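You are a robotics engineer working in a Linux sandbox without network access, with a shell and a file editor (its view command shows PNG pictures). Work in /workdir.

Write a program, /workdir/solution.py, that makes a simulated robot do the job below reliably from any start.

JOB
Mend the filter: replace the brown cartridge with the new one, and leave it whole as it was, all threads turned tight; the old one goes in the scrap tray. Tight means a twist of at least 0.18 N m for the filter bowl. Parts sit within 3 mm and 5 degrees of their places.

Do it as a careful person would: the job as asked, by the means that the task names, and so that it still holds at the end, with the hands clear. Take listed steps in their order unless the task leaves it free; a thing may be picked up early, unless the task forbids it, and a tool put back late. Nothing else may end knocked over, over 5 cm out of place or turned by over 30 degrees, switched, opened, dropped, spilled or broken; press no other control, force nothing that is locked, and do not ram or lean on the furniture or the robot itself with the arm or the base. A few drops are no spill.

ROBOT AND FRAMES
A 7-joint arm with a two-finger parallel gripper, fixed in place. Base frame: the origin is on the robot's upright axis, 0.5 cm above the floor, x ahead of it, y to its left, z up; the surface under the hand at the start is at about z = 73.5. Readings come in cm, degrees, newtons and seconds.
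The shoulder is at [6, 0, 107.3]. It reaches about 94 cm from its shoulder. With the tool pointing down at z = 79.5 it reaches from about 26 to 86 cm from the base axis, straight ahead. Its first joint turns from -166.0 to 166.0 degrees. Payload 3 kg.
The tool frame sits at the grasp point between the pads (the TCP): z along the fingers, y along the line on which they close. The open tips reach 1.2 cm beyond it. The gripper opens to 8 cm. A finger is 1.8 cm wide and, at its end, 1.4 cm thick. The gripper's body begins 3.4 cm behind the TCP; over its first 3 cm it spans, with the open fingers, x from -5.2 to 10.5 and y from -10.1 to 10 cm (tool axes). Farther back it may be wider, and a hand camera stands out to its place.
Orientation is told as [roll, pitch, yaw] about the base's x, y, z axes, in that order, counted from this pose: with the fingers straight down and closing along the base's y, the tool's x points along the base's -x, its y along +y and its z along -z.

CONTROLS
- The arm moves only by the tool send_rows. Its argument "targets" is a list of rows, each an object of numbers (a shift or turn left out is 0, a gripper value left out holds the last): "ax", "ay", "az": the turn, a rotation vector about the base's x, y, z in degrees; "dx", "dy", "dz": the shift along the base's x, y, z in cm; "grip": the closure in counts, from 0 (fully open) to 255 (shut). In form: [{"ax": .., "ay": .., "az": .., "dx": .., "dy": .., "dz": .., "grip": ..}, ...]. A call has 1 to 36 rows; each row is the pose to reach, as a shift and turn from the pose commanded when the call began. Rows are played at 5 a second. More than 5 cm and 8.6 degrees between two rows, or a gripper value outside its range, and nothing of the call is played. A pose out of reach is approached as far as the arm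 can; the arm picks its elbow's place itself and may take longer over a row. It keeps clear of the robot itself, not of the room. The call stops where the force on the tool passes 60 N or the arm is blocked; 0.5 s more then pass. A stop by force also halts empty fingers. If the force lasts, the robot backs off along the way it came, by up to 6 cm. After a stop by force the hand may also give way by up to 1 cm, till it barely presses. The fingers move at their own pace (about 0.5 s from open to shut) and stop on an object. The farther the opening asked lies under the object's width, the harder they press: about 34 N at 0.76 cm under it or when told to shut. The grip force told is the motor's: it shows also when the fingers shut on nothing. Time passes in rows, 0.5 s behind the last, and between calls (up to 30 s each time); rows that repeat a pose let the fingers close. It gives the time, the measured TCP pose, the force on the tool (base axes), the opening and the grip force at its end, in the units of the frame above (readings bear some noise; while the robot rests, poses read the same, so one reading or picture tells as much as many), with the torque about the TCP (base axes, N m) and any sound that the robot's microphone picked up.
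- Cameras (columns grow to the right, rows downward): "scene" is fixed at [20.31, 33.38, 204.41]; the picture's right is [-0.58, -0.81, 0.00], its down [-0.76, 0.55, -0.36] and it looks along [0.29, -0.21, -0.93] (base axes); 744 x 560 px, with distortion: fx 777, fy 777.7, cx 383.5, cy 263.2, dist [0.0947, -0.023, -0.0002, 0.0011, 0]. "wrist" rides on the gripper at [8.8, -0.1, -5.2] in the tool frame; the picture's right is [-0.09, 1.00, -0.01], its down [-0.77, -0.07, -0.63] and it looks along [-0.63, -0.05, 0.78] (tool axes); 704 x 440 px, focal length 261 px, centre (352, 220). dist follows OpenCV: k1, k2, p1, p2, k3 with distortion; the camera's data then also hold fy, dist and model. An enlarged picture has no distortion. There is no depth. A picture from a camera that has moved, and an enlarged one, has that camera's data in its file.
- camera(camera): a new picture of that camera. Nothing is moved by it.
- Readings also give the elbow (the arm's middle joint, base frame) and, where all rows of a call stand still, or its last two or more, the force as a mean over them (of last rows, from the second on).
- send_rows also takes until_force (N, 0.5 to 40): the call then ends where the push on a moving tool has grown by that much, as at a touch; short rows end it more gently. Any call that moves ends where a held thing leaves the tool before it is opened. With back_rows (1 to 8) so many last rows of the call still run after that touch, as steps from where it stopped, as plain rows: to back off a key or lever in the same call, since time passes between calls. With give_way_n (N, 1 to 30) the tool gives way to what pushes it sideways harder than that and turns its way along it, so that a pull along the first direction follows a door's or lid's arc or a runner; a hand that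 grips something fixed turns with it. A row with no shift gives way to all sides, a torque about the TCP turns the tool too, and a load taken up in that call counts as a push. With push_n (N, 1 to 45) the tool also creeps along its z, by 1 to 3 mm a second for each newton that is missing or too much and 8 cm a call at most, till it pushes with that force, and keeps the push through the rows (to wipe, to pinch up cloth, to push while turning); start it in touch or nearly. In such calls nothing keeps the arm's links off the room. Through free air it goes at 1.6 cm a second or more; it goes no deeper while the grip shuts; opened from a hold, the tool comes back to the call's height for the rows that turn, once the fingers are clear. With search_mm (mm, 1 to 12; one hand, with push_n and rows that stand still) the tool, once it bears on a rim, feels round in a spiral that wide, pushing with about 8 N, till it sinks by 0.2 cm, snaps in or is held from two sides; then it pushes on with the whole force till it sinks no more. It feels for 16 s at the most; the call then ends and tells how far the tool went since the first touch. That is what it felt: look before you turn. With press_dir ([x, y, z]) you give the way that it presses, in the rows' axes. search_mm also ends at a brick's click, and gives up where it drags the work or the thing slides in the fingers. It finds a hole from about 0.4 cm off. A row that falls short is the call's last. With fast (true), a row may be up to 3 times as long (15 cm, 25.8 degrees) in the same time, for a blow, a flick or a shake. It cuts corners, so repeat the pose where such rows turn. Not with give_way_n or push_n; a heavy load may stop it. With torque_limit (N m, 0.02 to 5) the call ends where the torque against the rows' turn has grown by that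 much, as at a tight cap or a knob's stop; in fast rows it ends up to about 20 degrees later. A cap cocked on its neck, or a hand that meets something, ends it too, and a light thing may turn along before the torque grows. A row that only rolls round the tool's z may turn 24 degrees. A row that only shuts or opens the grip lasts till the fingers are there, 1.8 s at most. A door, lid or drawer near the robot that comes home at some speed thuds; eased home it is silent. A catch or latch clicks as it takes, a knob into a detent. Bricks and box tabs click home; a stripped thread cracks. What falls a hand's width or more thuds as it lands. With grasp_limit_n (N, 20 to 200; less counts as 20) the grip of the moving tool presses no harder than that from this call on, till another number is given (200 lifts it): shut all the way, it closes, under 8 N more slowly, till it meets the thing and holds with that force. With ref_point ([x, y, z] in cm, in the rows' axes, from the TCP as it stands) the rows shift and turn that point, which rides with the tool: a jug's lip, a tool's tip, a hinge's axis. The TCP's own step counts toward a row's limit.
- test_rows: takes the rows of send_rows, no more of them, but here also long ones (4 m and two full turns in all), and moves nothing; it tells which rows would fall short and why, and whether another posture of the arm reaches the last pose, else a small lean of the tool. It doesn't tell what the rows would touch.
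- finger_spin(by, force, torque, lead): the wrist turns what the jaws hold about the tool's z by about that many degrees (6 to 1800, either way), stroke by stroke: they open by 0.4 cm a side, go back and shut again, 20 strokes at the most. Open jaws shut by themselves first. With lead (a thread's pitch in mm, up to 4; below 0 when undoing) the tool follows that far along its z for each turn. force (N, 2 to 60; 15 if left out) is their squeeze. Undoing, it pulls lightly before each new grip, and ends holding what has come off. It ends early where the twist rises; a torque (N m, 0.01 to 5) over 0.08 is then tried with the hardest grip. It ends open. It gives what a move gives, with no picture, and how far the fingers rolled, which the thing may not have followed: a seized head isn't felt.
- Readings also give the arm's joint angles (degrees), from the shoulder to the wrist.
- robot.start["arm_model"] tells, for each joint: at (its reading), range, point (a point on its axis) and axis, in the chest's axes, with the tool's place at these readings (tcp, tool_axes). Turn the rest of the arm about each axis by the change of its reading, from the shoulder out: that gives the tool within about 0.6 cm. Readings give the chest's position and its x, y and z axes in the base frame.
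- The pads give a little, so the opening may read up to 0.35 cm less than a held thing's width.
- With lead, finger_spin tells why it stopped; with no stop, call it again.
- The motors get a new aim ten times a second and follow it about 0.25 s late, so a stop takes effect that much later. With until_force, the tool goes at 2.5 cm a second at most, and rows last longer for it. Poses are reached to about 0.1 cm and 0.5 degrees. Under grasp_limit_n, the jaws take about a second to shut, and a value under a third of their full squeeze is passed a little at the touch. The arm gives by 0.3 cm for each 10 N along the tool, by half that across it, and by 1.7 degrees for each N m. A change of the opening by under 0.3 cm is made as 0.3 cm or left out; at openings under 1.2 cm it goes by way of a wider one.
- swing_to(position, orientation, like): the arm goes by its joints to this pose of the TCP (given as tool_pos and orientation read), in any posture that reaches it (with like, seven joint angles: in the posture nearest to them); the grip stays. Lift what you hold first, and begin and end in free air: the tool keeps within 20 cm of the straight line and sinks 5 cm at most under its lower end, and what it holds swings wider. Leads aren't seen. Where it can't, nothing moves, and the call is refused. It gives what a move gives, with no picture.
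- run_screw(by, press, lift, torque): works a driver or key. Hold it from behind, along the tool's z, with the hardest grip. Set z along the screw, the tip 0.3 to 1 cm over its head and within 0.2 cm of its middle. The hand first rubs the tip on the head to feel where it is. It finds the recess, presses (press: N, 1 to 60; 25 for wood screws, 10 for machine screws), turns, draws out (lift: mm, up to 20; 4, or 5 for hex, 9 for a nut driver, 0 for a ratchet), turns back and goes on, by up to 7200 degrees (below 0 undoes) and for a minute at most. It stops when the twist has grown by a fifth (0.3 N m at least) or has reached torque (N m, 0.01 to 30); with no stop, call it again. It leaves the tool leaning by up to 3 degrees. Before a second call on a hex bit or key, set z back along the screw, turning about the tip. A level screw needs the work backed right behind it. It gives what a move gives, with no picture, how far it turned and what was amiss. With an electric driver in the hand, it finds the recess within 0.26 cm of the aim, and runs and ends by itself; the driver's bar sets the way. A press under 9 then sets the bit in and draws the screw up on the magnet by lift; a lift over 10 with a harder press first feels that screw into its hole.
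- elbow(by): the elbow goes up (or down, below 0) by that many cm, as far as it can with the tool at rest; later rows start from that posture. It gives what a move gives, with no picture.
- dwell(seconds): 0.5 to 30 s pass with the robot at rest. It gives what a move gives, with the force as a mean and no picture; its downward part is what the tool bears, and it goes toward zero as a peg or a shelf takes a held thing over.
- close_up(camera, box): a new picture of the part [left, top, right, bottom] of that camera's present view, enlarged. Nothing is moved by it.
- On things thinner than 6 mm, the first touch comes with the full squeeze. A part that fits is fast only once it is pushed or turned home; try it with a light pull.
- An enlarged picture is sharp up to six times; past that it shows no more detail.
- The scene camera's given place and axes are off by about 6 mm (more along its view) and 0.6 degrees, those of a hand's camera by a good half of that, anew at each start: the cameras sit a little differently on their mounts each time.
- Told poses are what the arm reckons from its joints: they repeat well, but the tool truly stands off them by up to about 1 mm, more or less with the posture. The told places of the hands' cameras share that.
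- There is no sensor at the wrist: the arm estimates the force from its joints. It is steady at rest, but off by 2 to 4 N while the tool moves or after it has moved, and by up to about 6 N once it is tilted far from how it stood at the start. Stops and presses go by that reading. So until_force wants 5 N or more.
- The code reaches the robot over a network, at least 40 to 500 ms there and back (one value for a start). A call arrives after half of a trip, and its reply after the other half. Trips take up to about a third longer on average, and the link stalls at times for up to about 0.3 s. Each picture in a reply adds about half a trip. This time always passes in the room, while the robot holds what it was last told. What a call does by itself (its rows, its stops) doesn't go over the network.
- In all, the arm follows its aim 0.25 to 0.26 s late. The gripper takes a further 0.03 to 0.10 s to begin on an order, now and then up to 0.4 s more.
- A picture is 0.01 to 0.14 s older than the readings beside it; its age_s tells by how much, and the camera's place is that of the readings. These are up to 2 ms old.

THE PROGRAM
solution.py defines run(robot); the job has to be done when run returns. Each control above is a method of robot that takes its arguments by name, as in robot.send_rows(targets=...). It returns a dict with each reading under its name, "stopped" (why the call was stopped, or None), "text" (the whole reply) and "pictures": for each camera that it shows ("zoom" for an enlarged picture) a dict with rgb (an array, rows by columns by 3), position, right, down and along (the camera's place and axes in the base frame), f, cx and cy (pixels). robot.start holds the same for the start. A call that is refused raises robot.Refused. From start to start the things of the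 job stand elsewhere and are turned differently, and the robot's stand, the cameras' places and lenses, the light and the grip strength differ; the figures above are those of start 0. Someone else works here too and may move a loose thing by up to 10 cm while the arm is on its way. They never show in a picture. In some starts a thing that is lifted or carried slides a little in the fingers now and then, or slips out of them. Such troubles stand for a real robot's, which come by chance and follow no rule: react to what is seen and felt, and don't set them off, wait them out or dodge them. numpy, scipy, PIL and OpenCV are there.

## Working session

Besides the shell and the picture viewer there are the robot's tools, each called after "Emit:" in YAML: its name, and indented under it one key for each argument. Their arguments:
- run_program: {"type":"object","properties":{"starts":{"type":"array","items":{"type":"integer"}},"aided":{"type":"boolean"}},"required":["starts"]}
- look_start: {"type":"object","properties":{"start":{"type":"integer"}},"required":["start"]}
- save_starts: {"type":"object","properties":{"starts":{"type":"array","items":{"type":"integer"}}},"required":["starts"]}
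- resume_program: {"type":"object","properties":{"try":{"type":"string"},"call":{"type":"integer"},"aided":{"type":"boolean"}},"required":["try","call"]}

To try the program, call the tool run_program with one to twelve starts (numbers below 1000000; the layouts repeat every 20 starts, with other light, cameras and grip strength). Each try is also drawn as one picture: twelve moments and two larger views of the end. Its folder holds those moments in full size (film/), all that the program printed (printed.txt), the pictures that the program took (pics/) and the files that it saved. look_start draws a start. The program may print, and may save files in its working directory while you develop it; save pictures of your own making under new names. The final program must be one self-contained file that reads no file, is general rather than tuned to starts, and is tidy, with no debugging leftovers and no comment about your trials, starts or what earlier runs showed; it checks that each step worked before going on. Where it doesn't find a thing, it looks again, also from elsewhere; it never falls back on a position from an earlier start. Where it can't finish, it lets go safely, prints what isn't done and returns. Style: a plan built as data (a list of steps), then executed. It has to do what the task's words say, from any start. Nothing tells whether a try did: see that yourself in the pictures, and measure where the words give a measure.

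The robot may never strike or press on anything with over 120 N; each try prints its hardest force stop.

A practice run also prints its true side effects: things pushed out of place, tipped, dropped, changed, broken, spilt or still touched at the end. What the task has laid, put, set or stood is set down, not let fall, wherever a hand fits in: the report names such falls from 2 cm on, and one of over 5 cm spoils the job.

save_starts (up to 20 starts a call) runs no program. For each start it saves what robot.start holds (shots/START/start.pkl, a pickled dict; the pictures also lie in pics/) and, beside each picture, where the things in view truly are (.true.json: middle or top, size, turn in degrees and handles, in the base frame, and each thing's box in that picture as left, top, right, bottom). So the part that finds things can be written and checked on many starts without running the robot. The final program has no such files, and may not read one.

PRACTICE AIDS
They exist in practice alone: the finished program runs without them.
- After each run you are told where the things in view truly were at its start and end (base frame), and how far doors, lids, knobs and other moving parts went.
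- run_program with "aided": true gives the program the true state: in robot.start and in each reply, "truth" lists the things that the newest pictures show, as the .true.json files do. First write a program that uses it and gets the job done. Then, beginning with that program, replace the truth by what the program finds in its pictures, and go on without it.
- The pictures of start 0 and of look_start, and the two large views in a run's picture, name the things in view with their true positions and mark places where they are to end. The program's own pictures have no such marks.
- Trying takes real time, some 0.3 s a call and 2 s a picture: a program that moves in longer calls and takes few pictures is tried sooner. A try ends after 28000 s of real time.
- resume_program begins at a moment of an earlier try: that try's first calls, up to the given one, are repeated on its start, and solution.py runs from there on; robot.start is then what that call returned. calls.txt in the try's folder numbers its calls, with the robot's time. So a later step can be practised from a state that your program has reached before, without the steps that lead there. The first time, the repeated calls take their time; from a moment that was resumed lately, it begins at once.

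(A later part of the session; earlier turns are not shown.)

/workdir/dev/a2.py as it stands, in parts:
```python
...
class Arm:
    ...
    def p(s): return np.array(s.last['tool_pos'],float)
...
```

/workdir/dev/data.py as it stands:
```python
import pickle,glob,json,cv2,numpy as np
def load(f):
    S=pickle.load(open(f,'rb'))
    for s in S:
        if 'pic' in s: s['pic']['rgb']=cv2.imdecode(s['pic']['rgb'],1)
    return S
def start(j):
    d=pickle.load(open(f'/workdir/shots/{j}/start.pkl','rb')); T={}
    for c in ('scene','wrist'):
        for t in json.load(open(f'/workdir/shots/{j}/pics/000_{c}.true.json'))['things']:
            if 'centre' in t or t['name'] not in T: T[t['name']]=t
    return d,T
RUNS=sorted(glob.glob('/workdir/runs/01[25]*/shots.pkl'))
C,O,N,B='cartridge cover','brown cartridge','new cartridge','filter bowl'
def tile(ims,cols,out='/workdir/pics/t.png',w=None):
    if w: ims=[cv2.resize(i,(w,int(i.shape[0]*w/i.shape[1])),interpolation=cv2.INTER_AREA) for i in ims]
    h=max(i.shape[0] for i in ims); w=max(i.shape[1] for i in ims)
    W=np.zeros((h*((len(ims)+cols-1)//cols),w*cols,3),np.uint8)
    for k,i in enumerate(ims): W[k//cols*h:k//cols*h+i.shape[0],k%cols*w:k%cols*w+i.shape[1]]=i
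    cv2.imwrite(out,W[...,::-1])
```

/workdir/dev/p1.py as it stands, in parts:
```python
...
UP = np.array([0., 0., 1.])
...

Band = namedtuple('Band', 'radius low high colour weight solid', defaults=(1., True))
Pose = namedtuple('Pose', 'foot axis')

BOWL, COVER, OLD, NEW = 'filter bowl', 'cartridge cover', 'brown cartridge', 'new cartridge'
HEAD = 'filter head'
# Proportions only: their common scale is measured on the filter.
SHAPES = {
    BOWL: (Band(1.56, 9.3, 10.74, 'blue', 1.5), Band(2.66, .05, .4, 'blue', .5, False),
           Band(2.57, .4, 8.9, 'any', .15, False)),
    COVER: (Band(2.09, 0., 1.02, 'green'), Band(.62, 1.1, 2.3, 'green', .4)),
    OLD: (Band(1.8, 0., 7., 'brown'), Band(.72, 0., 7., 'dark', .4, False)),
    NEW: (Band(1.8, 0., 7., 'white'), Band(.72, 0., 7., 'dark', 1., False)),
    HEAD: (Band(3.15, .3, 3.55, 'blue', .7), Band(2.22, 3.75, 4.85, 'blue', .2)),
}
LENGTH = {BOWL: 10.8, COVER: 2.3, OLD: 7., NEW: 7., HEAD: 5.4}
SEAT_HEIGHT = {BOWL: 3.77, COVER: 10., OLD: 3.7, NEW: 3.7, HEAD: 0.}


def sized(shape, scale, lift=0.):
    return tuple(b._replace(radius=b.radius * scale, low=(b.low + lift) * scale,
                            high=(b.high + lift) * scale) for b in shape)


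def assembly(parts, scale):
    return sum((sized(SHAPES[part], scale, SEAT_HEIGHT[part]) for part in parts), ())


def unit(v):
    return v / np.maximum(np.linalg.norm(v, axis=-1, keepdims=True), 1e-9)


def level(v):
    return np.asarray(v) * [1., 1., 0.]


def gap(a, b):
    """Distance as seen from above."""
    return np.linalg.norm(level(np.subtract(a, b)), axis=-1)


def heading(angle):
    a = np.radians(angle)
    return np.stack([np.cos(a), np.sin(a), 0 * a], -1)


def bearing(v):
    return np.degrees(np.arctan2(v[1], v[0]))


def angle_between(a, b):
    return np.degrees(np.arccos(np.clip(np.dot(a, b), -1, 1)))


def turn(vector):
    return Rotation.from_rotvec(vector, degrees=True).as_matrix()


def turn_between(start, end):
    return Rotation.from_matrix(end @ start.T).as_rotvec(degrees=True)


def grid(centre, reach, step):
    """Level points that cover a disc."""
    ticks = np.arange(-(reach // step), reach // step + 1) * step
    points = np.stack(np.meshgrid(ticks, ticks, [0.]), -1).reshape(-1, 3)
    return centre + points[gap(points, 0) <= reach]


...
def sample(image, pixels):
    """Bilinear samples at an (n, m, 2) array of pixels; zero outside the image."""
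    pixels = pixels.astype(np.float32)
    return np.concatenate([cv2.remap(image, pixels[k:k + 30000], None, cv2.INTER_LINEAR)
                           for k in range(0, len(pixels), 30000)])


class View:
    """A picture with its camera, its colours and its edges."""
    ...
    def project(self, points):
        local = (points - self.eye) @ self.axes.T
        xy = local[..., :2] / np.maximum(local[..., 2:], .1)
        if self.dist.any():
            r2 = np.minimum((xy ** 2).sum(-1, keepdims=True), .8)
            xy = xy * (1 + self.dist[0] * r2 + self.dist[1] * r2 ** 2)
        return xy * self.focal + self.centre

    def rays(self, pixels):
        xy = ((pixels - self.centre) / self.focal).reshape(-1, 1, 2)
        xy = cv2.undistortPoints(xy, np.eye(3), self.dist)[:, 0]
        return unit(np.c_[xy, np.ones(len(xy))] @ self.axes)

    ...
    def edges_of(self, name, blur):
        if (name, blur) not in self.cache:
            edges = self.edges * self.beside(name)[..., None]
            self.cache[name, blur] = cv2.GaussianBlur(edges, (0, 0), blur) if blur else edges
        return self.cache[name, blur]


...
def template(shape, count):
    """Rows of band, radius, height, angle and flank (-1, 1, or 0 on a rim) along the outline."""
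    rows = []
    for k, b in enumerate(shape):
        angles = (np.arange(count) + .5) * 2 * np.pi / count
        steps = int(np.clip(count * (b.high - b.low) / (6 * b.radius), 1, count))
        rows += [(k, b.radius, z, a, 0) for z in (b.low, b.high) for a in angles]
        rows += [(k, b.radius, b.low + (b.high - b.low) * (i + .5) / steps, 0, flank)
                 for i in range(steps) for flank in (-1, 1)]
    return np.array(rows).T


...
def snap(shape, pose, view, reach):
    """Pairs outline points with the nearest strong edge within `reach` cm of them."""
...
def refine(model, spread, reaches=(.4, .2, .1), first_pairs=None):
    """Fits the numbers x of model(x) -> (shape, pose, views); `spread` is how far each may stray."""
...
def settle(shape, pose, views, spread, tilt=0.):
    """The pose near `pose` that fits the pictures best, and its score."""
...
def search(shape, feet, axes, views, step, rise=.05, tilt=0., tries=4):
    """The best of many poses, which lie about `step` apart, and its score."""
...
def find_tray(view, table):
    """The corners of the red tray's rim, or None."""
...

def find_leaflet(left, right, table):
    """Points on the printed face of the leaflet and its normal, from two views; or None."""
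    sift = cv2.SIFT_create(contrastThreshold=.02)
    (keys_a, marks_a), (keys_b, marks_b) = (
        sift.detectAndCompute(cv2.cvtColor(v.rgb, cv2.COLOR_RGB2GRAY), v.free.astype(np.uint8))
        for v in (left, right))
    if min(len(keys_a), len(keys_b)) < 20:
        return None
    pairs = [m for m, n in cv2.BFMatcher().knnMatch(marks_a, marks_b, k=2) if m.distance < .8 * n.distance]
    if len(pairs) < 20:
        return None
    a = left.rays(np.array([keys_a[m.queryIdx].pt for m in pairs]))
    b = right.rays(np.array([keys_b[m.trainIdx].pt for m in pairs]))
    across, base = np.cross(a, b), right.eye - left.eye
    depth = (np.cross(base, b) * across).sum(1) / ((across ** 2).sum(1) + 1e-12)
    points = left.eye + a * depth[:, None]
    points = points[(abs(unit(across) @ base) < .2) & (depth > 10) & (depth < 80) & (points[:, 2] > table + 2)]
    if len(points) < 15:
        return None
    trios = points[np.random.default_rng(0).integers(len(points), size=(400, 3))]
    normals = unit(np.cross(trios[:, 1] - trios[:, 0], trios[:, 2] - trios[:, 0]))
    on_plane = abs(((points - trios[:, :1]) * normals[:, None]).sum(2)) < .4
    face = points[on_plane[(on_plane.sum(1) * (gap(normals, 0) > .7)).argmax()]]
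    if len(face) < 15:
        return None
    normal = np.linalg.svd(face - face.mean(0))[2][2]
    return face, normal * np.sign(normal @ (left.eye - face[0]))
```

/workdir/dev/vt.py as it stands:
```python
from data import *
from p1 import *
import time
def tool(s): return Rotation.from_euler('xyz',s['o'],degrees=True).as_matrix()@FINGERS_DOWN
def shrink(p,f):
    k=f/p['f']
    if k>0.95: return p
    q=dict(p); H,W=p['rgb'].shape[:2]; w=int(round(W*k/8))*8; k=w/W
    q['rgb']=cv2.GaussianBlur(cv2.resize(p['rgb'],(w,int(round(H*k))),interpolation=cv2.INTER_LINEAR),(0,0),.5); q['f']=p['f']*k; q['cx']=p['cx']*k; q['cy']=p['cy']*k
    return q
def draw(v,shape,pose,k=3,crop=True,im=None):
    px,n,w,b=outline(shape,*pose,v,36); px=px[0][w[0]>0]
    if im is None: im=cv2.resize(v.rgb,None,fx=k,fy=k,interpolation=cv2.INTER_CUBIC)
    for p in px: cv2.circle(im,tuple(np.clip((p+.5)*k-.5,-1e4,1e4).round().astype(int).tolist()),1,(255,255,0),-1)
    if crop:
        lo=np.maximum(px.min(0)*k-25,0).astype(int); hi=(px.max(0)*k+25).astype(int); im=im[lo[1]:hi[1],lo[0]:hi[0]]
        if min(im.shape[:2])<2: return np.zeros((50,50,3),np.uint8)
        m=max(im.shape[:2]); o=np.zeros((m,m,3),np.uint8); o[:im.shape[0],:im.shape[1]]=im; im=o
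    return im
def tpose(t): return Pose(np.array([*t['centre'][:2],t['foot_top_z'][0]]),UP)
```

```bash
cd /workdir/dev && cat > p2.py <<'EOF'


# ---------------------------------------------------------------- the arm

class Trouble(Exception):
    """A step went wrong in a way that another attempt may put right."""


def block(xs, ys, zs):
    """Points that fill a box."""
    ticks = [np.linspace(a, b, 2 + int(abs(b - a) / 3.5)) for a, b in (xs, ys, zs)]
    return np.stack(np.meshgrid(*ticks), -1).reshape(-1, 3)


def finger_tips(opening):
    pad = block((-.9, .9), (opening / 2, opening / 2 + 1.5), (-1.2, 1.2))
    return np.r_[pad, pad * [1, -1, 1]]


def hand_hulls(opening):
    """Convex pieces of the hand that its own camera sees, in the tool frame."""
    tip, neck, root = (block((-x, x), (opening / 2 + a, opening / 2 + b), (z, z)) for x, a, b, z in
                       ((1., -.05, 1.5, 1.3), (1., -.05, 1.6, -1.2), (1.7, 1., 3.3, -3.6)))
    fingers = [np.r_[tip, neck], np.r_[neck, root]]
    return fingers + [f * [1, -1, 1] for f in fingers] + [block((-3, 3), (-10, 10), (-3.6, -4.6))]


HAND_BODY = np.r_[block((-3, 3), (-10.1, 10.1), (-3.4, -10)),
                  block((3, 10.7), (-2.5, 2.5), (-3.4, -8)),
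                  block((-5.2, -3), (-2, 2), (-3.4, -8)),
                  block((-4.5, 4.5), (-4.5, 4.5), (-13, -25))]
FINGER_TIP = 1.22           # how far the tips reach beyond the TCP
WRIST_BACK, WRIST_ASIDE = 20.7, 8.8
WRIST_REACH = 70.8
SPIN_RANGE = (-106, 196)    # turn of the hand about the upright, from pointing away from the shoulder
SQUEEZE, HARD_SQUEEZE = 30, 50


def attitude(yaw, lean=0.):
    """Tool axes for fingers down, leaning about the closing line; lean > 0 lowers the camera."""
    return turn(yaw * UP) @ turn([0, -lean, 0]) @ FINGERS_DOWN


class Arm:
    """Moves the robot to poses in the base frame and keeps track of what was commanded."""

    def __init__(self, robot):
        self.robot = robot
        self.reading = robot.start
        self.aim = self.pos, self.rot
        self.shoulder = (np.array(robot.start['chest position'])
                         + np.array(robot.start['arm_model']['point'][1]) @ robot.start['chest axes'])

    @property
    def pos(self):
        return np.array(self.reading['tool_pos'], float)

    @property
    def rot(self):
        return Rotation.from_euler('xyz', self.reading['orientation'], degrees=True).as_matrix() @ FINGERS_DOWN

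    @property
    def opening(self):
        return self.reading['gripper_width']

    @property
    def twist(self):
        return self.reading['torque'][2]

    def outward(self, pos):
        return bearing(pos - self.shoulder)

    def split(self, pos, rot):
        """The spin of a tool pose, counted as in SPIN_RANGE, and its lean as a rotation vector."""
        lean = unit(np.cross(-UP, rot[:, 2])) * angle_between(-UP, rot[:, 2])
        spin = bearing(turn(-lean) @ -rot[:, 0]) - self.outward(pos)
        return (spin + 135) % 360 - 135, lean

    def wrist(self, pos, rot):
        back = pos - WRIST_BACK * rot[:, 2]
        sideways = np.cross(UP, unit(level(back - self.shoulder)))
        return back + WRIST_ASIDE * unit(np.cross(sideways, rot[:, 2]))

    def overreach(self, pos, rot):
        return max(0., np.linalg.norm(self.wrist(pos, rot) - self.shoulder) - WRIST_REACH)

    def send(self, poses, **options):
        """Plays poses as rows; returns why they were stopped, or None."""
        names = 'dx', 'dy', 'dz', 'ax', 'ay', 'az'
        rows = [dict(zip(names, np.r_[pos - self.aim[0], turn_between(self.aim[1], rot)].tolist()))
                for pos, rot in poses]
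        self.reading = self.robot.send_rows(targets=rows, **options)
        stopped = self.reading['stopped'] or ('out of reach' if 'out of reach' in self.reading['text'] else None)
        self.aim = (self.pos, self.rot) if stopped else poses[-1]
        return stopped

    def follow(self, poses, **options):
        while poses:
            swept = np.cumsum([np.linalg.norm(turn_between(a[1], b[1]))
                               for a, b in zip([self.aim] + poses, poses[:36])])
            count = int((swept < 179).sum())
            stopped = self.send(poses[:count], **options)
            if stopped:
                return stopped
            poses = poses[count:]
        return None

    @staticmethod
    def between(start, end, step, angle_step=8.):
        shift, swing = end[0] - start[0], turn_between(start[1], end[1])
        count = int(np.ceil(max(np.linalg.norm(shift) / step, np.linalg.norm(swing) / angle_step, 1)))
        return [(start[0] + shift * k / count, turn(swing * k / count) @ start[1]) for k in range(1, count + 1)]

    def move(self, pos=None, rot=None, step=2., angle_step=8., **options):
        end = self.aim[0] if pos is None else pos, self.aim[1] if rot is None else rot
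        return self.follow(self.between(self.aim, end, step, angle_step), **options)

    def rise(self, by, step=2., **options):
        return self.move(self.aim[0] + by * UP, step=step, **options)

    def arc(self, pos, rot):
        """Poses from the present one to this one, round the base and within the wrist's range."""
        def polar(p, r):
            spin, lean = self.split(p, r)
            return np.r_[self.outward(p), gap(p, self.shoulder), p[2], spin, lean]

        a, b = polar(*self.aim), polar(pos, rot)
        d = b - a
        length = np.hypot(np.radians(d[0]) * max(a[1], b[1]), d[1])
        count = int(np.ceil(max(length / 2.5, (abs(d[0] + d[3]) + np.linalg.norm(d[4:])) / 7.5, 1)))
        return [(level(self.shoulder) + c[1] * heading(c[0]) + c[2] * UP, turn(c[4:]) @ attitude(c[0] + c[3]))
                for c in np.linspace(a, b, count + 1)]

    def grip(self, opening, rows=1):
        widths = np.linspace(self.opening, min(opening, 8.), rows + 1)[1:].clip(0, 8)
        self.reading = self.robot.send_rows(targets=[{'grip': int(round(255 * (1 - w / 8)))} for w in widths],
                                            grasp_limit_n=SQUEEZE)
        if self.reading['stopped']:
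            self.aim = self.pos, self.rot

    def wait(self, seconds):
        self.reading = self.robot.dwell(seconds=seconds)


class Eyes:
    """Takes pictures; corrects the place of the hand's camera once that has been measured."""

    def __init__(self, arm):
        self.arm = arm
        self.cast = None
        self.mount_error = np.zeros(6)

    def scene(self):
        return View(self.arm.robot.camera(camera='scene')['pictures']['scene'])

    def hand(self, picture=None):
        view = View(picture or self.arm.robot.camera(camera='wrist')['pictures']['wrist'], self.cast)
        view.told = view.eye, view.axes, self.arm.rot
        self.correct(view, self.mount_error)
        for hull in hand_hulls(self.arm.opening):
            corners = view.project(self.arm.pos + hull @ self.arm.rot.T).astype(np.int32)
            cv2.fillConvexPoly(view.free, cv2.convexHull(corners), 0)
        return view

    @staticmethod
    def correct(view, error):
        eye, axes, tool = view.told
        view.eye, view.axes = eye + tool @ error[:3], turn(error[3:]) @ axes
EOF
python3 - <<'EOF'
import pickle
d=pickle.load(open('/workdir/shots/0/start.pkl','rb')); print(d.keys())
EOF
grep -h "out of reach" /workdir/runs/*/log.txt /workdir/runs/*/printed.txt | cut -c1-300 | head -5
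```

```text
dict_keys(['stopped', 'text', 'time_s', 'tool_pos', 'orientation', 'ft_force', 'torque', 'gripper_width', 'grip_force', 'joint angles', 'elbow', 'chest position', 'chest axes', 'pictures', 'arm_model'])
out of reach, approached as far as the arm can: row 5 (row 5: the arm is stretched; short by 1.9 cm and 0.0 degrees)
```

```bash
cd /workdir/dev && python3 - <<'EOF'
s=open('p1.py').read()
a=s.index("def find_leaflet(")
s=s[:a]+'''def stereo_points(left, right):
    """The places of the printed marks that both views show."""
    sift = cv2.SIFT_create(contrastThreshold=.02)
    (keys_a, marks_a), (keys_b, marks_b) = (
        sift.detectAndCompute(cv2.cvtColor(v.rgb, cv2.COLOR_RGB2GRAY), v.free.astype(np.uint8))
        for v in (left, right))
    matches = cv2.BFMatcher().knnMatch(marks_a, marks_b, k=2) if min(len(keys_a), len(keys_b)) > 2 else []
    pairs = [m for m, n in matches if m.distance < .8 * n.distance]
    if not pairs:
        return np.zeros((0, 3))
    a = left.rays(np.array([keys_a[m.queryIdx].pt for m in pairs]))
    b = right.rays(np.array([keys_b[m.trainIdx].pt for m in pairs]))
    across, base = np.cross(a, b), right.eye - left.eye
    depth = (np.cross(base, b) * across).sum(1) / ((across ** 2).sum(1) + 1e-12)
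    return (left.eye + a * depth[:, None])[(abs(unit(across) @ base) < .2) & (depth > 10) & (depth < 80)]


def find_leaflet(views, table):
    """The leaflet's sloping face, or None."""
    points = np.concatenate([stereo_points(a, b) for a, b in zip(views, views[1:])])
    points = points[points[:, 2] > table + 2]
    if len(points) < 15:
        return None
    trios = points[np.random.default_rng(0).integers(len(points), size=(400, 3))]
    normals = unit(np.cross(trios[:, 1] - trios[:, 0], trios[:, 2] - trios[:, 0]))
    on_plane = abs(((points - trios[:, :1]) * normals[:, None]).sum(2)) < .4
    counts = on_plane.sum(1) * (gap(normals, 0) > .7)
    if counts.max() < 15:
        return None
    face = points[on_plane[counts.argmax()]]
    normal = np.linalg.svd(face - face.mean(0))[2][2]
    normal *= np.sign(normal @ (views[0].eye - face[0]))
    side = unit(np.cross(UP, normal))
    slope = np.cross(normal, side)
    foot = face.mean(0) - slope * (face[:, 2].mean() - table) / slope[2]

    # The sheet ends at the outermost lines that run up its slope.
    low, high = np.percentile((face - foot) @ side, [5, 95])
    offsets = np.arange(high - LEAFLET_WIDTH, low + LEAFLET_WIDTH, .1)
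    lines = foot + offsets[:, None, None] * side + np.arange(1, 10, .5)[:, None] * slope
    strength = 0
    for view in views:
        pixels = view.project(lines)
        tx, ty = unit(pixels[:, -1] - pixels[:, 0]).T
        edges = sample(view.edges_of('any', 0), pixels).mean(1)
        strength = np.maximum(strength, edges[:, 0] * (ty * ty - tx * tx) - edges[:, 1] * 2 * tx * ty)
    borders = offsets[strength > .65]
    if not len(borders) or np.ptp(borders) < .75 * LEAFLET_WIDTH:
        borders = offsets
    return Leaflet(foot + side * (borders[0] + borders[-1]) / 2, normal, side, np.ptp(borders) / 2 + 1)
'''
s=s.replace("Pose = namedtuple('Pose', 'foot axis')\n","Pose = namedtuple('Pose', 'foot axis')\nLeaflet = namedtuple('Leaflet', 'foot normal side half_width')\n")
s=s.replace("SEAT_HEIGHT = {BOWL: 3.77, COVER: 10., OLD: 3.7, NEW: 3.7, HEAD: 0.}\n","""SEAT_HEIGHT = {BOWL: 3.77, COVER: 10., OLD: 3.7, NEW: 3.7, HEAD: 0.}
RESTING_TILTS = {BOWL: (0, 90), COVER: (0, 90, 138, 180), OLD: (0, 90), NEW: (0, 90)}
LEAFLET_WIDTH, LEAFLET_HEIGHT, TRAY_HEIGHT = 47., 30., 4.   # upper bounds
""")
open('p1.py','w').write(s)
EOF
cat > p3.py <<'EOF'


# ---------------------------------------------------------------- the bench

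def outside(*excesses):
    """Signed distance from a solid, given by how far a point lies beyond each of its bounds."""
    excess = np.stack(excesses)
    return np.linalg.norm(excess.clip(0), axis=0) + excess.max(0).clip(None, 0)


def tilt_of(pose):
    return angle_between(pose.axis, UP)


class Bench:
    """What stands where, as far as it is known."""

    def __init__(self, centre):
        self.centre = centre    # where the filter's axis meets the table
        self.scale = 1.07
        self.tray = None
        self.leaflet = None
        self.poses = {}

    @property
    def table(self):
        return self.centre[2]

    def shape(self, part):
        return sized(SHAPES[part], self.scale)

    def length(self, part):
        return LENGTH[part] * self.scale

    def radius(self, part):
        return max(b.radius for b in self.shape(part))

    def seat(self, part):
        return Pose(self.centre + SEAT_HEIGHT[part] * self.scale * UP, UP)

    def middle(self, part, pose):
        return pose.foot + pose.axis * self.length(part) / 2

    def on_filter(self, pose):
        return gap(pose.foot, self.centre) < 2.5

    def foot_height(self, part, axis):
        """How high the middle of the foot is when the part rests on a level surface."""
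        return max(b.radius * gap(axis, 0) - z * axis[2] for b in self.shape(part) for z in (b.low, b.high))

    def surface(self, part, pose):
        """Points all over a part."""
        across = np.linalg.svd(pose.axis[None])[2][1:]
        ring = heading(np.arange(0, 360, 30))[:, :2] @ across
        return np.concatenate([pose.foot + z * pose.axis + b.radius * ring for b in self.shape(part)
                               for z in np.linspace(b.low, b.high, 2 + int((b.high - b.low) / 3))])

    def beyond_tray_rim(self, points):
        sides = self.tray[1:3] - self.tray[:2]
        excess = abs((points - self.tray.mean(0)) @ unit(sides).T) - np.linalg.norm(sides, axis=1) / 2
        return outside(excess[..., 0], excess[..., 1])

    def clearance(self, points, without=None):
        """The distance of each point from the nearest thing on the table."""
        height = points[..., 2] - self.table
        distances = [outside(gap(points, self.centre) - 7 * self.scale, height - 3 * self.scale)]
        for part, pose in {**self.poses, HEAD: self.seat(HEAD)}.items():
            if part != without:
                along = (points - pose.foot) @ pose.axis
                out = np.linalg.norm(points - pose.foot - along[..., None] * pose.axis, axis=-1)
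                distances.append(outside(out - self.radius(part), -along, along - self.length(part)))
        if self.tray is not None:
            distances.append(outside(abs(self.beyond_tray_rim(points) + .5) - .5, height - TRAY_HEIGHT))
        if self.leaflet is not None:
            foot, normal, side, half_width = self.leaflet
            distances.append(outside((points - foot) @ normal, abs((points - foot) @ side) - half_width,
                                     height - LEAFLET_HEIGHT))
        return np.min(distances, 0)

    def see_near(self, part, pose, view, reach=1.5):
        """The part close to where it is expected, or None."""
        feet = grid(pose.foot, reach, .2)
        swings = (0,) if tilt_of(pose) < 35 else (-24, -12, 0, 12, 24)
        axes = [turn(swing * UP) @ pose.axis for swing in swings]
        feet = np.concatenate([feet + (pose.axis - axis) * self.length(part) / 2 for axis in axes])
        score, found = search(self.shape(part), feet, np.repeat(axes, len(feet) // len(axes), 0), [view], .2,
                              rise=.15, tilt=0. if tilt_of(pose) < 1 else 4., tries=3)
        note('near', part, score, found)
        return found if score > SURE[part] else None

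    def see_on_filter(self, part, view):
        """The part in or above its seat, and its score."""
        feet = np.concatenate([grid(self.seat(part).foot + z * UP, .7, .3) for z in np.arange(0, 2.5, .3)])
        return search(self.shape(part), feet, UP, [view], .3, rise=.3, tilt=3.)

    def see_anywhere(self, part, view, around, reach, false_places=()):
        """The part on the filter or in any way it may rest on the table, or None."""
        results = [self.see_on_filter(part, view)]
        places = grid(level(around) + (self.table + .15) * UP, reach, .5)
        places = places[self.clearance(places + 3.6 * UP, part) > 0]
        for place in false_places:
            places = places[gap(places, place) > 2]
        for tilt in RESTING_TILTS[part]:
            turns = np.arange(0, 1 if tilt % 180 == 0 else 180 if part in (OLD, NEW) else 360, 15)
            axes = np.sin(np.radians(tilt)) * heading(turns) + np.cos(np.radians(tilt)) * UP
            feet = np.concatenate([places + self.foot_height(part, axis) * UP - level(axis) * self.length(part) / 2
                                   for axis in axes])
            results.append(search(self.shape(part), feet, np.repeat(axes, len(places), 0), [view], .5,
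                                  rise=.2, tilt=4. * (tilt > 0), tries=6))
            if max(score for score, _ in results) > SURE[part] + .2:
                break
        score, found = max(results, key=lambda result: result[0])
        note('anywhere', part, [r[0] for r in results], found)
        return found if score > SURE[part] else None


SURE = {BOWL: .4, COVER: .45, OLD: .45, NEW: .55}   # scores from which a part counts as seen
EOF
cat > vt2.py <<'EOF'
from vt import *
def note(*a): LOG.append(a)
LOG=[]
exec(open('p2.py').read()); exec(open('p3.py').read())
np.set_printoptions(precision=2,suppress=True,linewidth=200)
import os
def hview(s,cast,err,f=None):
    v=View(shrink(s['pic'],f) if f else s['pic'],cast); v.told=v.eye,v.axes,tool(s); Eyes.correct(v,err)
    for h in hand_hulls(s['w']): cv2.fillConvexPoly(v.free,cv2.convexHull(v.project(s['p']+h@tool(s).T).astype(np.int32)),0)
    return v
def calib(f):
    A=load(f); S=[s for s in A if 'pic' in s]; cast=View(S[0]['pic']).cast; T=S[0]['T']; F=np.array([*T[B]['centre'][:2],T[N]['foot_top_z'][0]])
    cf=f.replace('shots.pkl','cal.pkl')
    if not os.path.exists(cf):
        top=[s for s in A if s['tag']=='touch'][0]['p'][2]-1.22; s0=T[B]['size'][2]/10.8
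        views=[hview(s,cast,np.zeros(6),S[0]['pic']['f']) for s in [S[0],S[2],S[4],S[6],S[7],S[8]]]
        def model(x):
            s=s0+x[2]
            for v in views: Eyes.correct(v,x[3:])
            return assembly([BOWL,COVER,OLD,HEAD],s),Pose(np.r_[F[:2]+x[:2],top-14.57*s],UP),views
        sh,_,_=model(np.zeros(9)); pairs=[snap(sh,search(sh,grid(F,2.5,.2),UP,[v],.2,rise=.7)[1],v,.1) for v in views]
        x=refine(model,[1,1,.05]+[.3]*6,(.3,.2,.1,.1),pairs); pickle.dump((model(x)[1].foot,s0+x[2],x[3:]),open(cf,'wb'))
    c,s,err=pickle.load(open(cf,'rb')); b=Bench(c); b.scale=s
    sv=[hview(S[i],cast,err) for i in(0,2)]; b.leaflet=find_leaflet(sv,b.table); b.tray=find_tray(sv[0],b.table)
    return S,cast,err,b
EOF
cat > t7.py <<'EOF'
from vt2 import *
from collections import defaultdict
R=defaultdict(list)
for f in RUNS:
    S,cast,err,b=calib(f); L=S[-1]['T']['leaflet']; print(f[14:25],'leaflet off %.1f half %.1f'%((b.leaflet.foot-L['centre'])@b.leaflet.side,b.leaflet.half_width-L['size'][0]/2),end='; ')
    for s in S:
        t=s['tag']
        if s['cam']!='wrist': continue
        k=t.split(' ',1)[1] if t.startswith(('near','far','after')) else {'held_bowl':B,'held_bowl2':B,'held_cover':C,'held_cover2':C,'held_new':N,'held_old_wide':O,'seated_new':N,'seated_cover':C,'end':B}.get(t)
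        if not k or gap(s['T'][k]['centre'],s['p'])>2: continue
        v=hview(s,cast,err,S[0]['pic']['f']); p=tpose(s['T'][k]); tc=np.array(s['T'][k]['centre'])
        if t.startswith('held'): m,q=settle(b.shape(k),Pose(p.foot+[.1,.1,.1],UP),[v],(.3,.3,.3),3.)
        elif t.startswith(('seated','end')): m,q=b.see_on_filter(k,v)
        else: b.see_near(k,Pose(p.foot+[.3,.4,0],UP),v); m,q=LOG[-1][2:]
        R[t].append([m,*(tool(s).T@(b.middle(k,q)-tc)),*np.degrees(tool(s).T@q.axis)[:2]])
print()
for t,v in R.items(): v=np.array(v); print('%-22s n%d score %s mean %s std %s'%(t,len(v),np.percentile(v[:,0],[0,50]),v[:,1:].mean(0),v[:,1:].std(0)))
EOF
OMP_NUM_THREADS=1 python3 t7.py
```

```text
012_start0/ leaflet off -6.8 half 14.9; 012_start1/ leaflet off -6.8 half 15.3; 012_start15 leaflet off 0.1 half 1.5; 012_start2/ leaflet off -0.1 half 1.7; 012_start3/ leaflet off -0.1 half 1.5; 012_start4/ leaflet off -8.5 half 14.7; 015_start10 leaflet off 0.2 half 1.5; 015_start12 leaflet off -0.0 half 1.5; 015_start13 leaflet off -0.1 half 1.4; 015_start14 leaflet off 0.1 half 1.4; 015_start16 leaflet off -0.1 half 1.3; 015_start18 leaflet off 0.2 half 1.5; 015_start19 leaflet off 0.1 half 1.7; 015_start5/ leaflet off 0.1 half 1.7; 015_start6/ leaflet off 0.0 half 1.6; 015_start7/ leaflet off -0.0 half 1.5; 015_start8/ leaflet off 0.0 half 1.8; 015_start9/ leaflet off 0.1 half 1.6; 
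held_bowl              n18 score [0.37 0.52] mean [ 0.03  0.02 -0.08 -0.38 -0.06] std [0.09 0.04 0.09 0.57 0.32]
after filter bowl      n18 score [0.6  0.64] mean [-0.   -0.01 -0.01  0.03  0.03] std [0.08 0.05 0.09 0.11 0.15]
far cartridge cover    n35 score [0.6 0.7] mean [-0.04 -0.02  0.01  0.01 -0.01] std [0.06 0.05 0.09 0.17 0.19]
near cartridge cover   n35 score [0.7  0.78] mean [-0.01 -0.03 -0.02 -0.02  0.05] std [0.04 0.05 0.06 0.23 0.2 ]
held_cover             n18 score [0.43 0.52] mean [ 0.01 -0.02 -0.07 -2.74 -0.19] std [0.06 0.05 0.11 1.24 1.58]
after cartridge cover  n18 score [0.59 0.68] mean [-0.03 -0.01 -0.03 -0.04 -0.04] std [0.07 0.05 0.1  0.12 0.16]
far brown cartridge    n18 score [0.71 0.8 ] mean [-0.03 -0.02  0.03  0.1   0.02] std [0.06 0.06 0.04 0.13 0.14]
near brown cartridge   n18 score [0.5  0.76] mean [-0.02 -0.03  0.01 -0.04  0.06] std [0.05 0.06 0.06 0.15 0.2 ]
held_old_wide          n17 score [0.71 0.81] mean [-0.22 -0.01  0.04 -0.69  0.31] std [0.05 0.05 0.07 0.66 0.56]
after brown cartridge  n17 score [0.47 0.65] mean [-0.04 -0.02 -0.05 -0.02  0.05] std [0.07 0.05 0.07 0.11 0.14]
far new cartridge      n18 score [0.51 0.77] mean [-0.04  0.01  0.01  0.07  0.15] std [0.05 0.07 0.07 0.11 0.16]
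near new cartridge     n18 score [0.68 0.8 ] mean [ 0.03 -0.02 -0.06 -0.02 -0.09] std [0.05 0.06 0.06 0.24 0.18]
held_new               n16 score [0.49 0.71] mean [-0.11 -0.02 -0.02 -0.71  0.06] std [0.07 0.05 0.06 0.76 0.49]
seated_new             n16 score [0.66 0.85] mean [-0.03 -0.01 -0.1   0.65  0.18] std [0.07 0.06 0.08 0.39 0.21]
held_cover2            n15 score [0.44 0.52] mean [ 0.   -0.03 -0.08 -2.79  0.13] std [0.05 0.04 0.06 1.04 1.51]
seated_cover           n15 score [0.67 0.72] mean [-0.07 -0.02  0.04  0.42  0.67] std [0.05 0.05 0.08 1.6  0.52]
far filter bowl        n15 score [0.6  0.65] mean [ 0.01 -0.01 -0.03 -0.08  0.03] std [0.05 0.05 0.09 0.16 0.15]
near filter bowl       n15 score [0.58 0.65] mean [ 0.04 -0.03 -0.06  0.13 -0.  ] std [0.06 0.05 0.08 0.14 0.14]
held_bowl2             n14 score [0.37 0.52] mean [ 0.02  0.01 -0.09 -0.48  0.14] std [0.06 0.04 0.09 0.67 0.46]
end                    n14 score [0.48 0.66] mean [ 0.04 -0.   -0.07 -0.02  0.07] std [0.05 0.06 0.07 0.42 0.41]
```

```bash
cd /workdir/dev && cat > t8.py <<'EOF'
from vt2 import *
from collections import defaultdict
R=defaultdict(list); ims=[]
for f in RUNS:
    S,cast,err,b=calib(f)
    for s in S:
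        t=s['tag']; k={'held_new':N,'held_old_wide':O,'held_old':O,'held_cover2':C}.get(t)
        if not k: continue
        v=hview(s,cast,err); p=tpose(s['T'][k]); tc=np.array(s['T'][k]['centre'])
        for e in(.5,1,2):
            im=(cv2.GaussianBlur((v.rgb.astype(np.float32)+4)**e,(0,0),1.)); v.gx,v.gy=cv2.Sobel(im,-1,1,0)/8,cv2.Sobel(im,-1,0,1)/8; v.grain=6*np.median((v.gx**2+v.gy**2).sum(2))
            m,q=settle(b.shape(k),Pose(p.foot+[.1,.1,.1],UP),[v],(.3,.3,.3),3.)
            R[t,e].append([m,*(tool(s).T@(b.middle(k,q)-tc)),*np.degrees(tool(s).T@q.axis)[:2]])
            if e==1 and len(ims)<8: ims.append(draw(v,b.shape(k),q,3))
for t,v in R.items(): v=np.array(v); print('%-22s n%d score %s mean %s std %s'%(t,len(v),np.percentile(v[:,0],[0,50]),v[:,1:].mean(0),v[:,1:].std(0)))
tile(ims,4,w=480)
EOF
OMP_NUM_THREADS=1 python3 t8.py
```

```text
('held_old', 0.5)      n17 score [0.43 0.75] mean [-0.16 -0.01 -0.   -0.57  0.23] std [0.05 0.04 0.08 0.8  0.6 ]
('held_old', 1)        n17 score [0.45 0.72] mean [-0.16 -0.02 -0.01 -0.71  0.16] std [0.05 0.05 0.07 0.41 0.49]
('held_old', 2)        n17 score [0.43 0.71] mean [-0.14 -0.02 -0.02 -0.72 -0.  ] std [0.05 0.05 0.07 0.42 0.41]
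('held_old_wide', 0.5) n17 score [0.69 0.79] mean [-0.19 -0.    0.02 -0.53  0.35] std [0.06 0.05 0.08 0.7  0.64]
('held_old_wide', 1)   n17 score [0.75 0.79] mean [-0.18 -0.01  0.01 -0.69  0.27] std [0.04 0.05 0.07 0.42 0.57]
('held_old_wide', 2)   n17 score [0.69 0.77] mean [-0.16 -0.02 -0.01 -0.83  0.05] std [0.04 0.05 0.07 0.25 0.46]
('held_new', 0.5)      n16 score [0.47 0.64] mean [-0.11 -0.01 -0.03 -0.28  0.36] std [0.09 0.04 0.06 0.89 0.53]
('held_new', 1)        n16 score [0.5  0.63] mean [-0.1  -0.01 -0.03 -0.21  0.34] std [0.09 0.04 0.06 0.93 0.43]
('held_new', 2)        n16 score [0.5  0.57] mean [-0.12 -0.02 -0.04 -0.4   0.21] std [0.07 0.04 0.07 0.82 0.49]
('held_cover2', 0.5)   n15 score [0.43 0.49] mean [ 0.03 -0.03 -0.09 -2.87  0.24] std [0.05 0.04 0.07 0.55 1.63]
('held_cover2', 1)     n15 score [0.44 0.49] mean [ 0.03 -0.04 -0.1  -2.88  0.11] std [0.05 0.04 0.07 0.62 1.72]
('held_cover2', 2)     n15 score [0.41 0.48] mean [ 0.02 -0.04 -0.08 -2.29 -0.84] std [0.05 0.04 0.06 1.39 1.58]
```

View /workdir/pics/t.png

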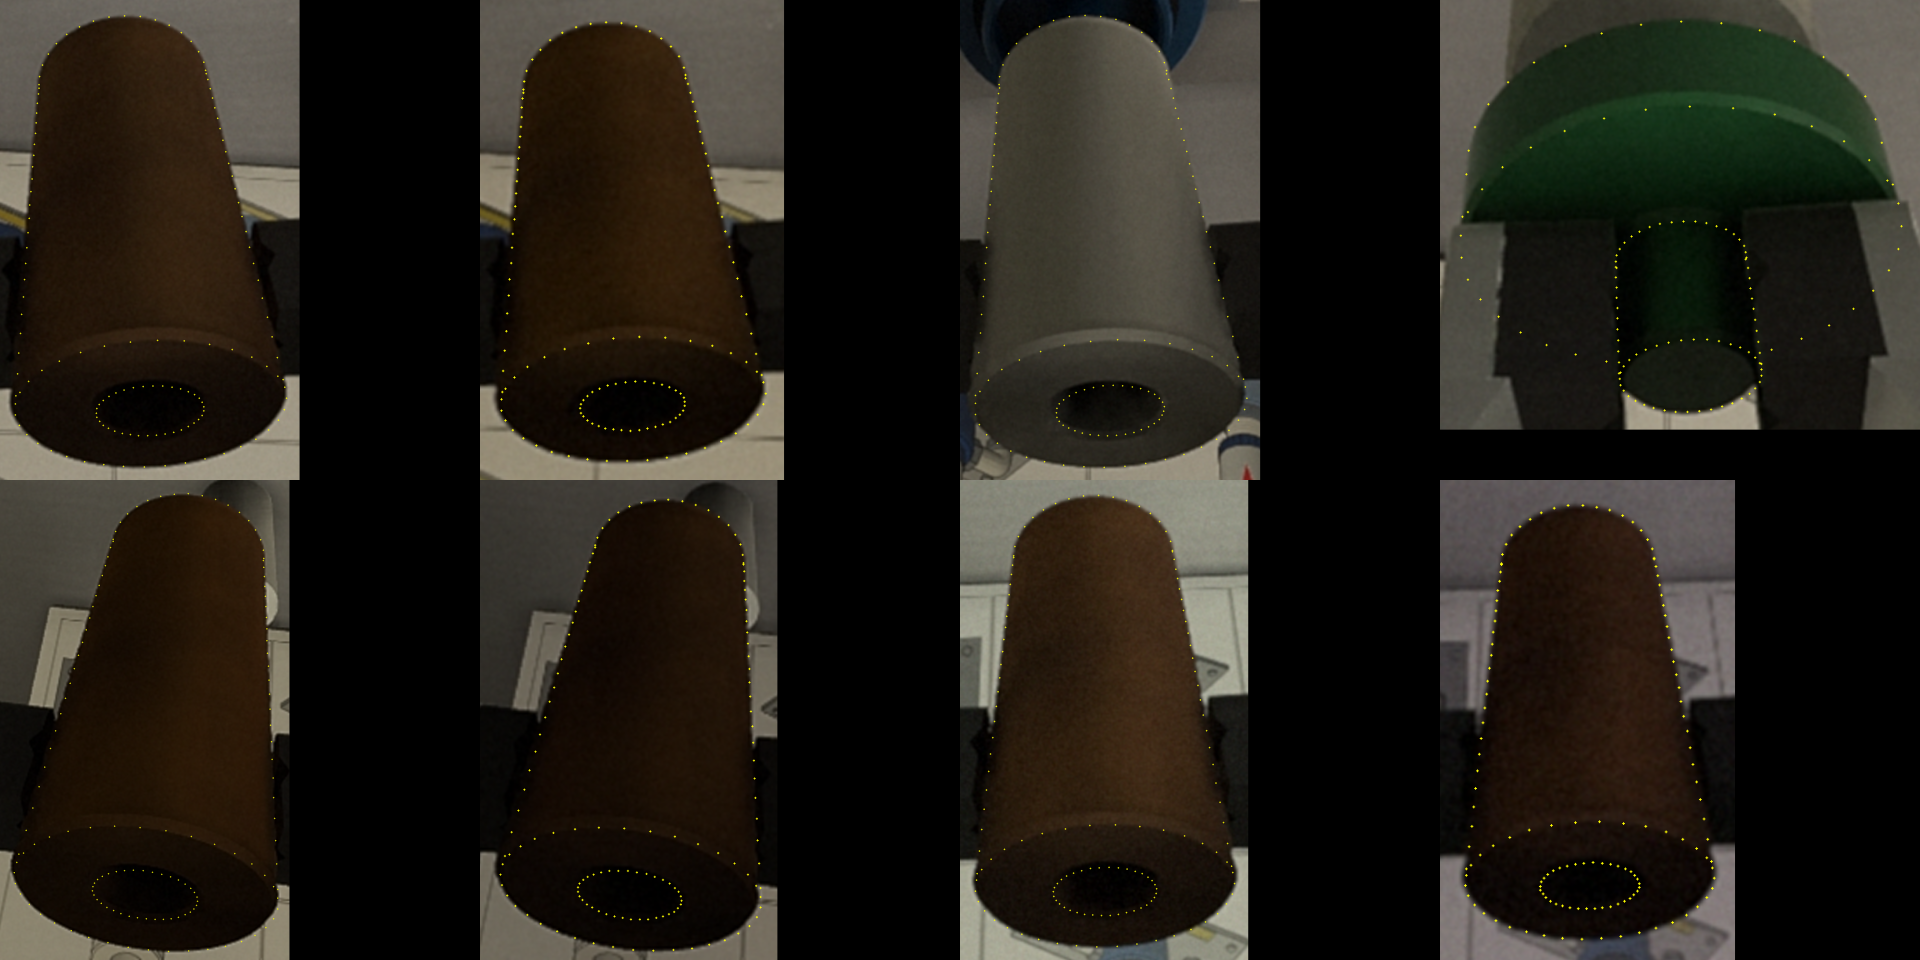

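```bash
cd /workdir/dev && python3 - <<'EOF'
s=open('p1.py').read()
s=s.replace("Band = namedtuple('Band', 'radius low high colour weight solid', defaults=(1., True))","Band = namedtuple('Band', 'radius low high colour weight solid bevel', defaults=(1., True, 0.))")
s=s.replace("rows += [(k, b.radius, z, a, 0) for z in (b.low, b.high) for a in angles]","rows += [(k, r, z, a, 0) for r, z in ((b.radius - b.bevel / 2, b.low), (b.radius - b.bevel, b.high))\n                 for a in angles]")
a=s.index("SHAPES = {"); b=s.index("LENGTH =")
s=s[:a]+'''SHAPES = {
    BOWL: (Band(1.56, 9.3, 10.74, 'blue', 1.5), Band(2.66, .05, .4, 'blue', .5, solid=False),
           Band(2.57, .4, 8.9, 'any', .15, solid=False)),
    COVER: (Band(2.1, 0., 1.05, 'green', bevel=.07), Band(.62, 1.08, 2.3, 'green', .4, bevel=.04)),
    OLD: (Band(1.8, 0., 7., 'brown', bevel=.07), Band(.72, 0., 7., 'dark', .4, solid=False)),
    NEW: (Band(1.8, 0., 7., 'white', bevel=.06), Band(.72, 0., 7., 'dark', solid=False)),
    HEAD: (Band(3.15, .3, 3.55, 'blue', .7), Band(2.22, 3.75, 4.85, 'blue', .2)),
}
'''+s[b:]
open('p1.py','w').write(s)
EOF
rm ../runs/*/cal.pkl; OMP_NUM_THREADS=1 python3 t7.py | tail -n +2
```

```text
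Traceback (most recent call last):
  File "/workdir/dev/t7.py", line 5, in <module>
    S,cast,err,b=calib(f); L=S[-1]['T']['leaflet']; print(f[14:25],'leaflet off %.1f half %.1f'%((b.leaflet.foot-L['centre'])@b.leaflet.side,b.leaflet.half_width-L['size'][0]/2),end='; ')
                 ~~~~~^^^
  File "/workdir/dev/vt2.py", line 22, in calib
    x=refine(model,[1,1,.05]+[.3]*6,(.3,.2,.1,.1),pairs); pickle.dump((model(x)[1].foot,s0+x[2],x[3:]),open(cf,'wb'))
  File "/workdir/dev/p1.py", line 271, in refine
    slopes = np.array([misses(x + .01 * e) - off for e in np.eye(len(x))]).T / .01
                       ~~~~~~^^^^^^^^^^^^^
  File "/workdir/dev/p1.py", line 263, in misses
    return np.concatenate([((outline(shape, *pose, view, 36, False)[0] - edge) * normal).sum(1)
                             ~~~~~~~~~~~~~~~~~~~~~~~~~~~~~~~~~~~~~~~~~~^~~~~~
ValueError: operands could not be broadcast together with shapes (860,2) (858,2) 
```

```bash
cd /workdir/dev && sed -i 's/steps = int(np.clip(count \* (b.high - b.low) \/ (6 \* b.radius), 1, count))/steps = int(np.clip(round(count * (b.high - b.low) \/ (6 * b.radius), 3), 1, count))/' p1.py && OMP_NUM_THREADS=1 python3 t7.py | tail -n +2
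```

```text
held_bowl              n18 score [0.38 0.5 ] mean [ 0.    0.02 -0.04 -0.48 -0.  ] std [0.1  0.05 0.1  0.68 0.42]
after filter bowl      n18 score [0.59 0.64] mean [-0.02 -0.01  0.03  0.03  0.03] std [0.08 0.05 0.09 0.11 0.15]
far cartridge cover    n35 score [0.58 0.68] mean [ 0.08 -0.03 -0.21  0.01 -0.01] std [0.09 0.06 0.09 0.17 0.19]
near cartridge cover   n35 score [0.65 0.73] mean [ 0.1  -0.03 -0.13 -0.02  0.05] std [0.11 0.05 0.09 0.23 0.2 ]
held_cover             n18 score [0.39 0.45] mean [ 0.12 -0.02 -0.16 -1.39 -0.03] std [0.05 0.08 0.09 0.74 1.22]
after cartridge cover  n18 score [0.56 0.65] mean [ 0.03 -0.01 -0.21 -0.04 -0.04] std [0.08 0.06 0.11 0.12 0.16]
far brown cartridge    n18 score [0.77 0.85] mean [ 0.08 -0.02 -0.17  0.1   0.02] std [0.07 0.06 0.05 0.13 0.14]
near brown cartridge   n18 score [0.57 0.84] mean [ 0.01 -0.03 -0.04 -0.04  0.06] std [0.08 0.06 0.06 0.15 0.2 ]
held_old_wide          n17 score [0.44 0.78] mean [-0.16 -0.01 -0.01 -0.16  0.19] std [0.05 0.05 0.1  0.78 0.49]
after brown cartridge  n17 score [0.52 0.69] mean [ 0.06 -0.02 -0.24 -0.02  0.05] std [0.07 0.05 0.07 0.11 0.14]
far new cartridge      n18 score [0.55 0.83] mean [ 0.04 -0.   -0.16  0.07  0.15] std [0.05 0.06 0.08 0.11 0.16]
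near new cartridge     n18 score [0.69 0.82] mean [ 0.08 -0.02 -0.1  -0.02 -0.09] std [0.06 0.05 0.04 0.24 0.18]
held_new               n16 score [0.55 0.7 ] mean [-0.09 -0.02 -0.02 -0.63  0.06] std [0.07 0.04 0.06 0.65 0.39]
seated_new             n16 score [0.69 0.88] mean [ 0.09 -0.01 -0.27  0.7   0.23] std [0.05 0.06 0.07 0.29 0.22]
held_cover2            n15 score [0.37 0.43] mean [ 0.1  -0.03 -0.16 -1.18 -0.35] std [0.05 0.07 0.06 0.58 1.04]
seated_cover           n15 score [0.64 0.73] mean [ 0.04 -0.02 -0.09  2.07  0.81] std [0.07 0.04 0.07 0.26 0.42]
far filter bowl        n15 score [0.6  0.65] mean [-0.01 -0.01  0.01 -0.08  0.03] std [0.05 0.05 0.08 0.16 0.15]
near filter bowl       n15 score [0.58 0.65] mean [ 0.02 -0.03 -0.02  0.13 -0.  ] std [0.06 0.05 0.07 0.14 0.14]
held_bowl2             n14 score [0.38 0.48] mean [-0.02  0.01 -0.05 -0.74  0.19] std [0.07 0.05 0.09 0.65 0.54]
end                    n14 score [0.49 0.66] mean [ 0.02  0.01 -0.04 -0.01 -0.07] std [0.06 0.06 0.06 0.4  0.65]
```

```bash
cd /workdir/dev && python3 - <<'EOF'
s=open('p1.py').read()
s=s.replace("Band = namedtuple('Band', 'radius low high colour weight solid bevel', defaults=(1., True, 0.))","Band = namedtuple('Band', 'radius low high colour weight solid', defaults=(1., True))")
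s=s.replace("rows += [(k, r, z, a, 0) for r, z in ((b.radius - b.bevel / 2, b.low), (b.radius - b.bevel, b.high))\n                 for a in angles]","rows += [(k, b.radius, z, a, 0) for z in (b.low, b.high) for a in angles]")
s=s.replace("COVER: (Band(2.1, 0., 1.05, 'green', bevel=.07), Band(.62, 1.08, 2.3, 'green', .4, bevel=.04))","COVER: (Band(2.09, 0., 1.02, 'green'), Band(.62, 1.1, 2.3, 'green', .4))").replace(", bevel=.07","").replace(", bevel=.06","")
open('p1.py','w').write(s)
EOF
rm ../runs/*/cal.pkl
cat > t9.py <<'EOF'
from vt2 import *
from collections import defaultdict
R=defaultdict(list); ims=[]; tt=[]
for f in RUNS[::2]:
    S,cast,err,b=calib(f)
    for s in S:
        t=s['tag']
        if t not in('survey0','after '+O,'after '+C): continue
        v=hview(s,cast,err) if s['cam']=='wrist' else View(s['pic']); b.poses={k:tpose(s['T'][k]) for k in(B,C,O,N)}
        for k in ([N] if t=='survey0' else [B,C,O,N]):
            tc=np.array(s['T'][k]['centre']); t0=time.time()
            if b.on_filter(b.poses[k]): continue
            b.see_anywhere(k,v,b.centre,32); m,q=LOG[-1][2:]; e=np.linalg.norm(b.middle(k,q)-tc) if q else 99
            vis=sample(v.free,v.project(b.surface(k,b.poses[k]))[None]).mean()
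            if vis>.9: R[k,'true'].append(max(m) if e<2 else -max(m))
            b.see_anywhere(k,v,b.centre,32,[tc+d for d in grid(np.zeros(3),6,2)]); m,q=LOG[-1][2:]; R[k,'false'].append(max(m)); tt.append(time.time()-t0)
            if max(m)>SURE[k] and len(ims)<24: im=cv2.resize(draw(v,b.shape(k),q,3),(300,300)); cv2.putText(im,'%s %.2f'%(k[:9],max(m)),(3,290),0,.6,(0,255,255),2); ims.append(im)
for k,v in R.items(): print(k,np.sort(v))
print(np.percentile(tt,[50,100]))
if ims: tile(ims,6)
EOF
OMP_NUM_THREADS=1 timeout 550 python3 t9.py
```

```text
('new cartridge', 'true') [-0.61  0.7   0.72  0.75  0.75  0.77  0.78  0.79  0.8   0.81  0.83  0.83  0.84  0.85  0.86  0.86  0.87  0.87  0.87  0.87  0.87  0.9   0.91  0.93]
('new cartridge', 'false') [0.46 0.49 0.49 0.49 0.49 0.5  0.5  0.51 0.52 0.52 0.53 0.53 0.53 0.55 0.55 0.55 0.56 0.57 0.58 0.58 0.58 0.59 0.59 0.59 0.6  0.6  0.6  0.61 0.62 0.62 0.63 0.63 0.65 0.65 0.71 0.73]
('filter bowl', 'true') [0.68 0.71 0.71 0.74 0.75 0.77 0.79]
('filter bowl', 'false') [0.27 0.29 0.29 0.29 0.3  0.32 0.32 0.32 0.33 0.34 0.37 0.38 0.39 0.4  0.43 0.43 0.48 0.49]
('cartridge cover', 'true') [0.66 0.67 0.68 0.69 0.7  0.72 0.76 0.9 ]
('cartridge cover', 'false') [0.   0.   0.   0.   0.   0.   0.   0.   0.   0.   0.   0.   0.   0.   0.   0.   0.   0.45]
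('brown cartridge', 'true') [0.47 0.61 0.61 0.64 0.65 0.67 0.67 0.7  0.75]
('brown cartridge', 'false') [0.07 0.12 0.14 0.15 0.18 0.21 0.21 0.23 0.25]
[0.86 7.05]
```

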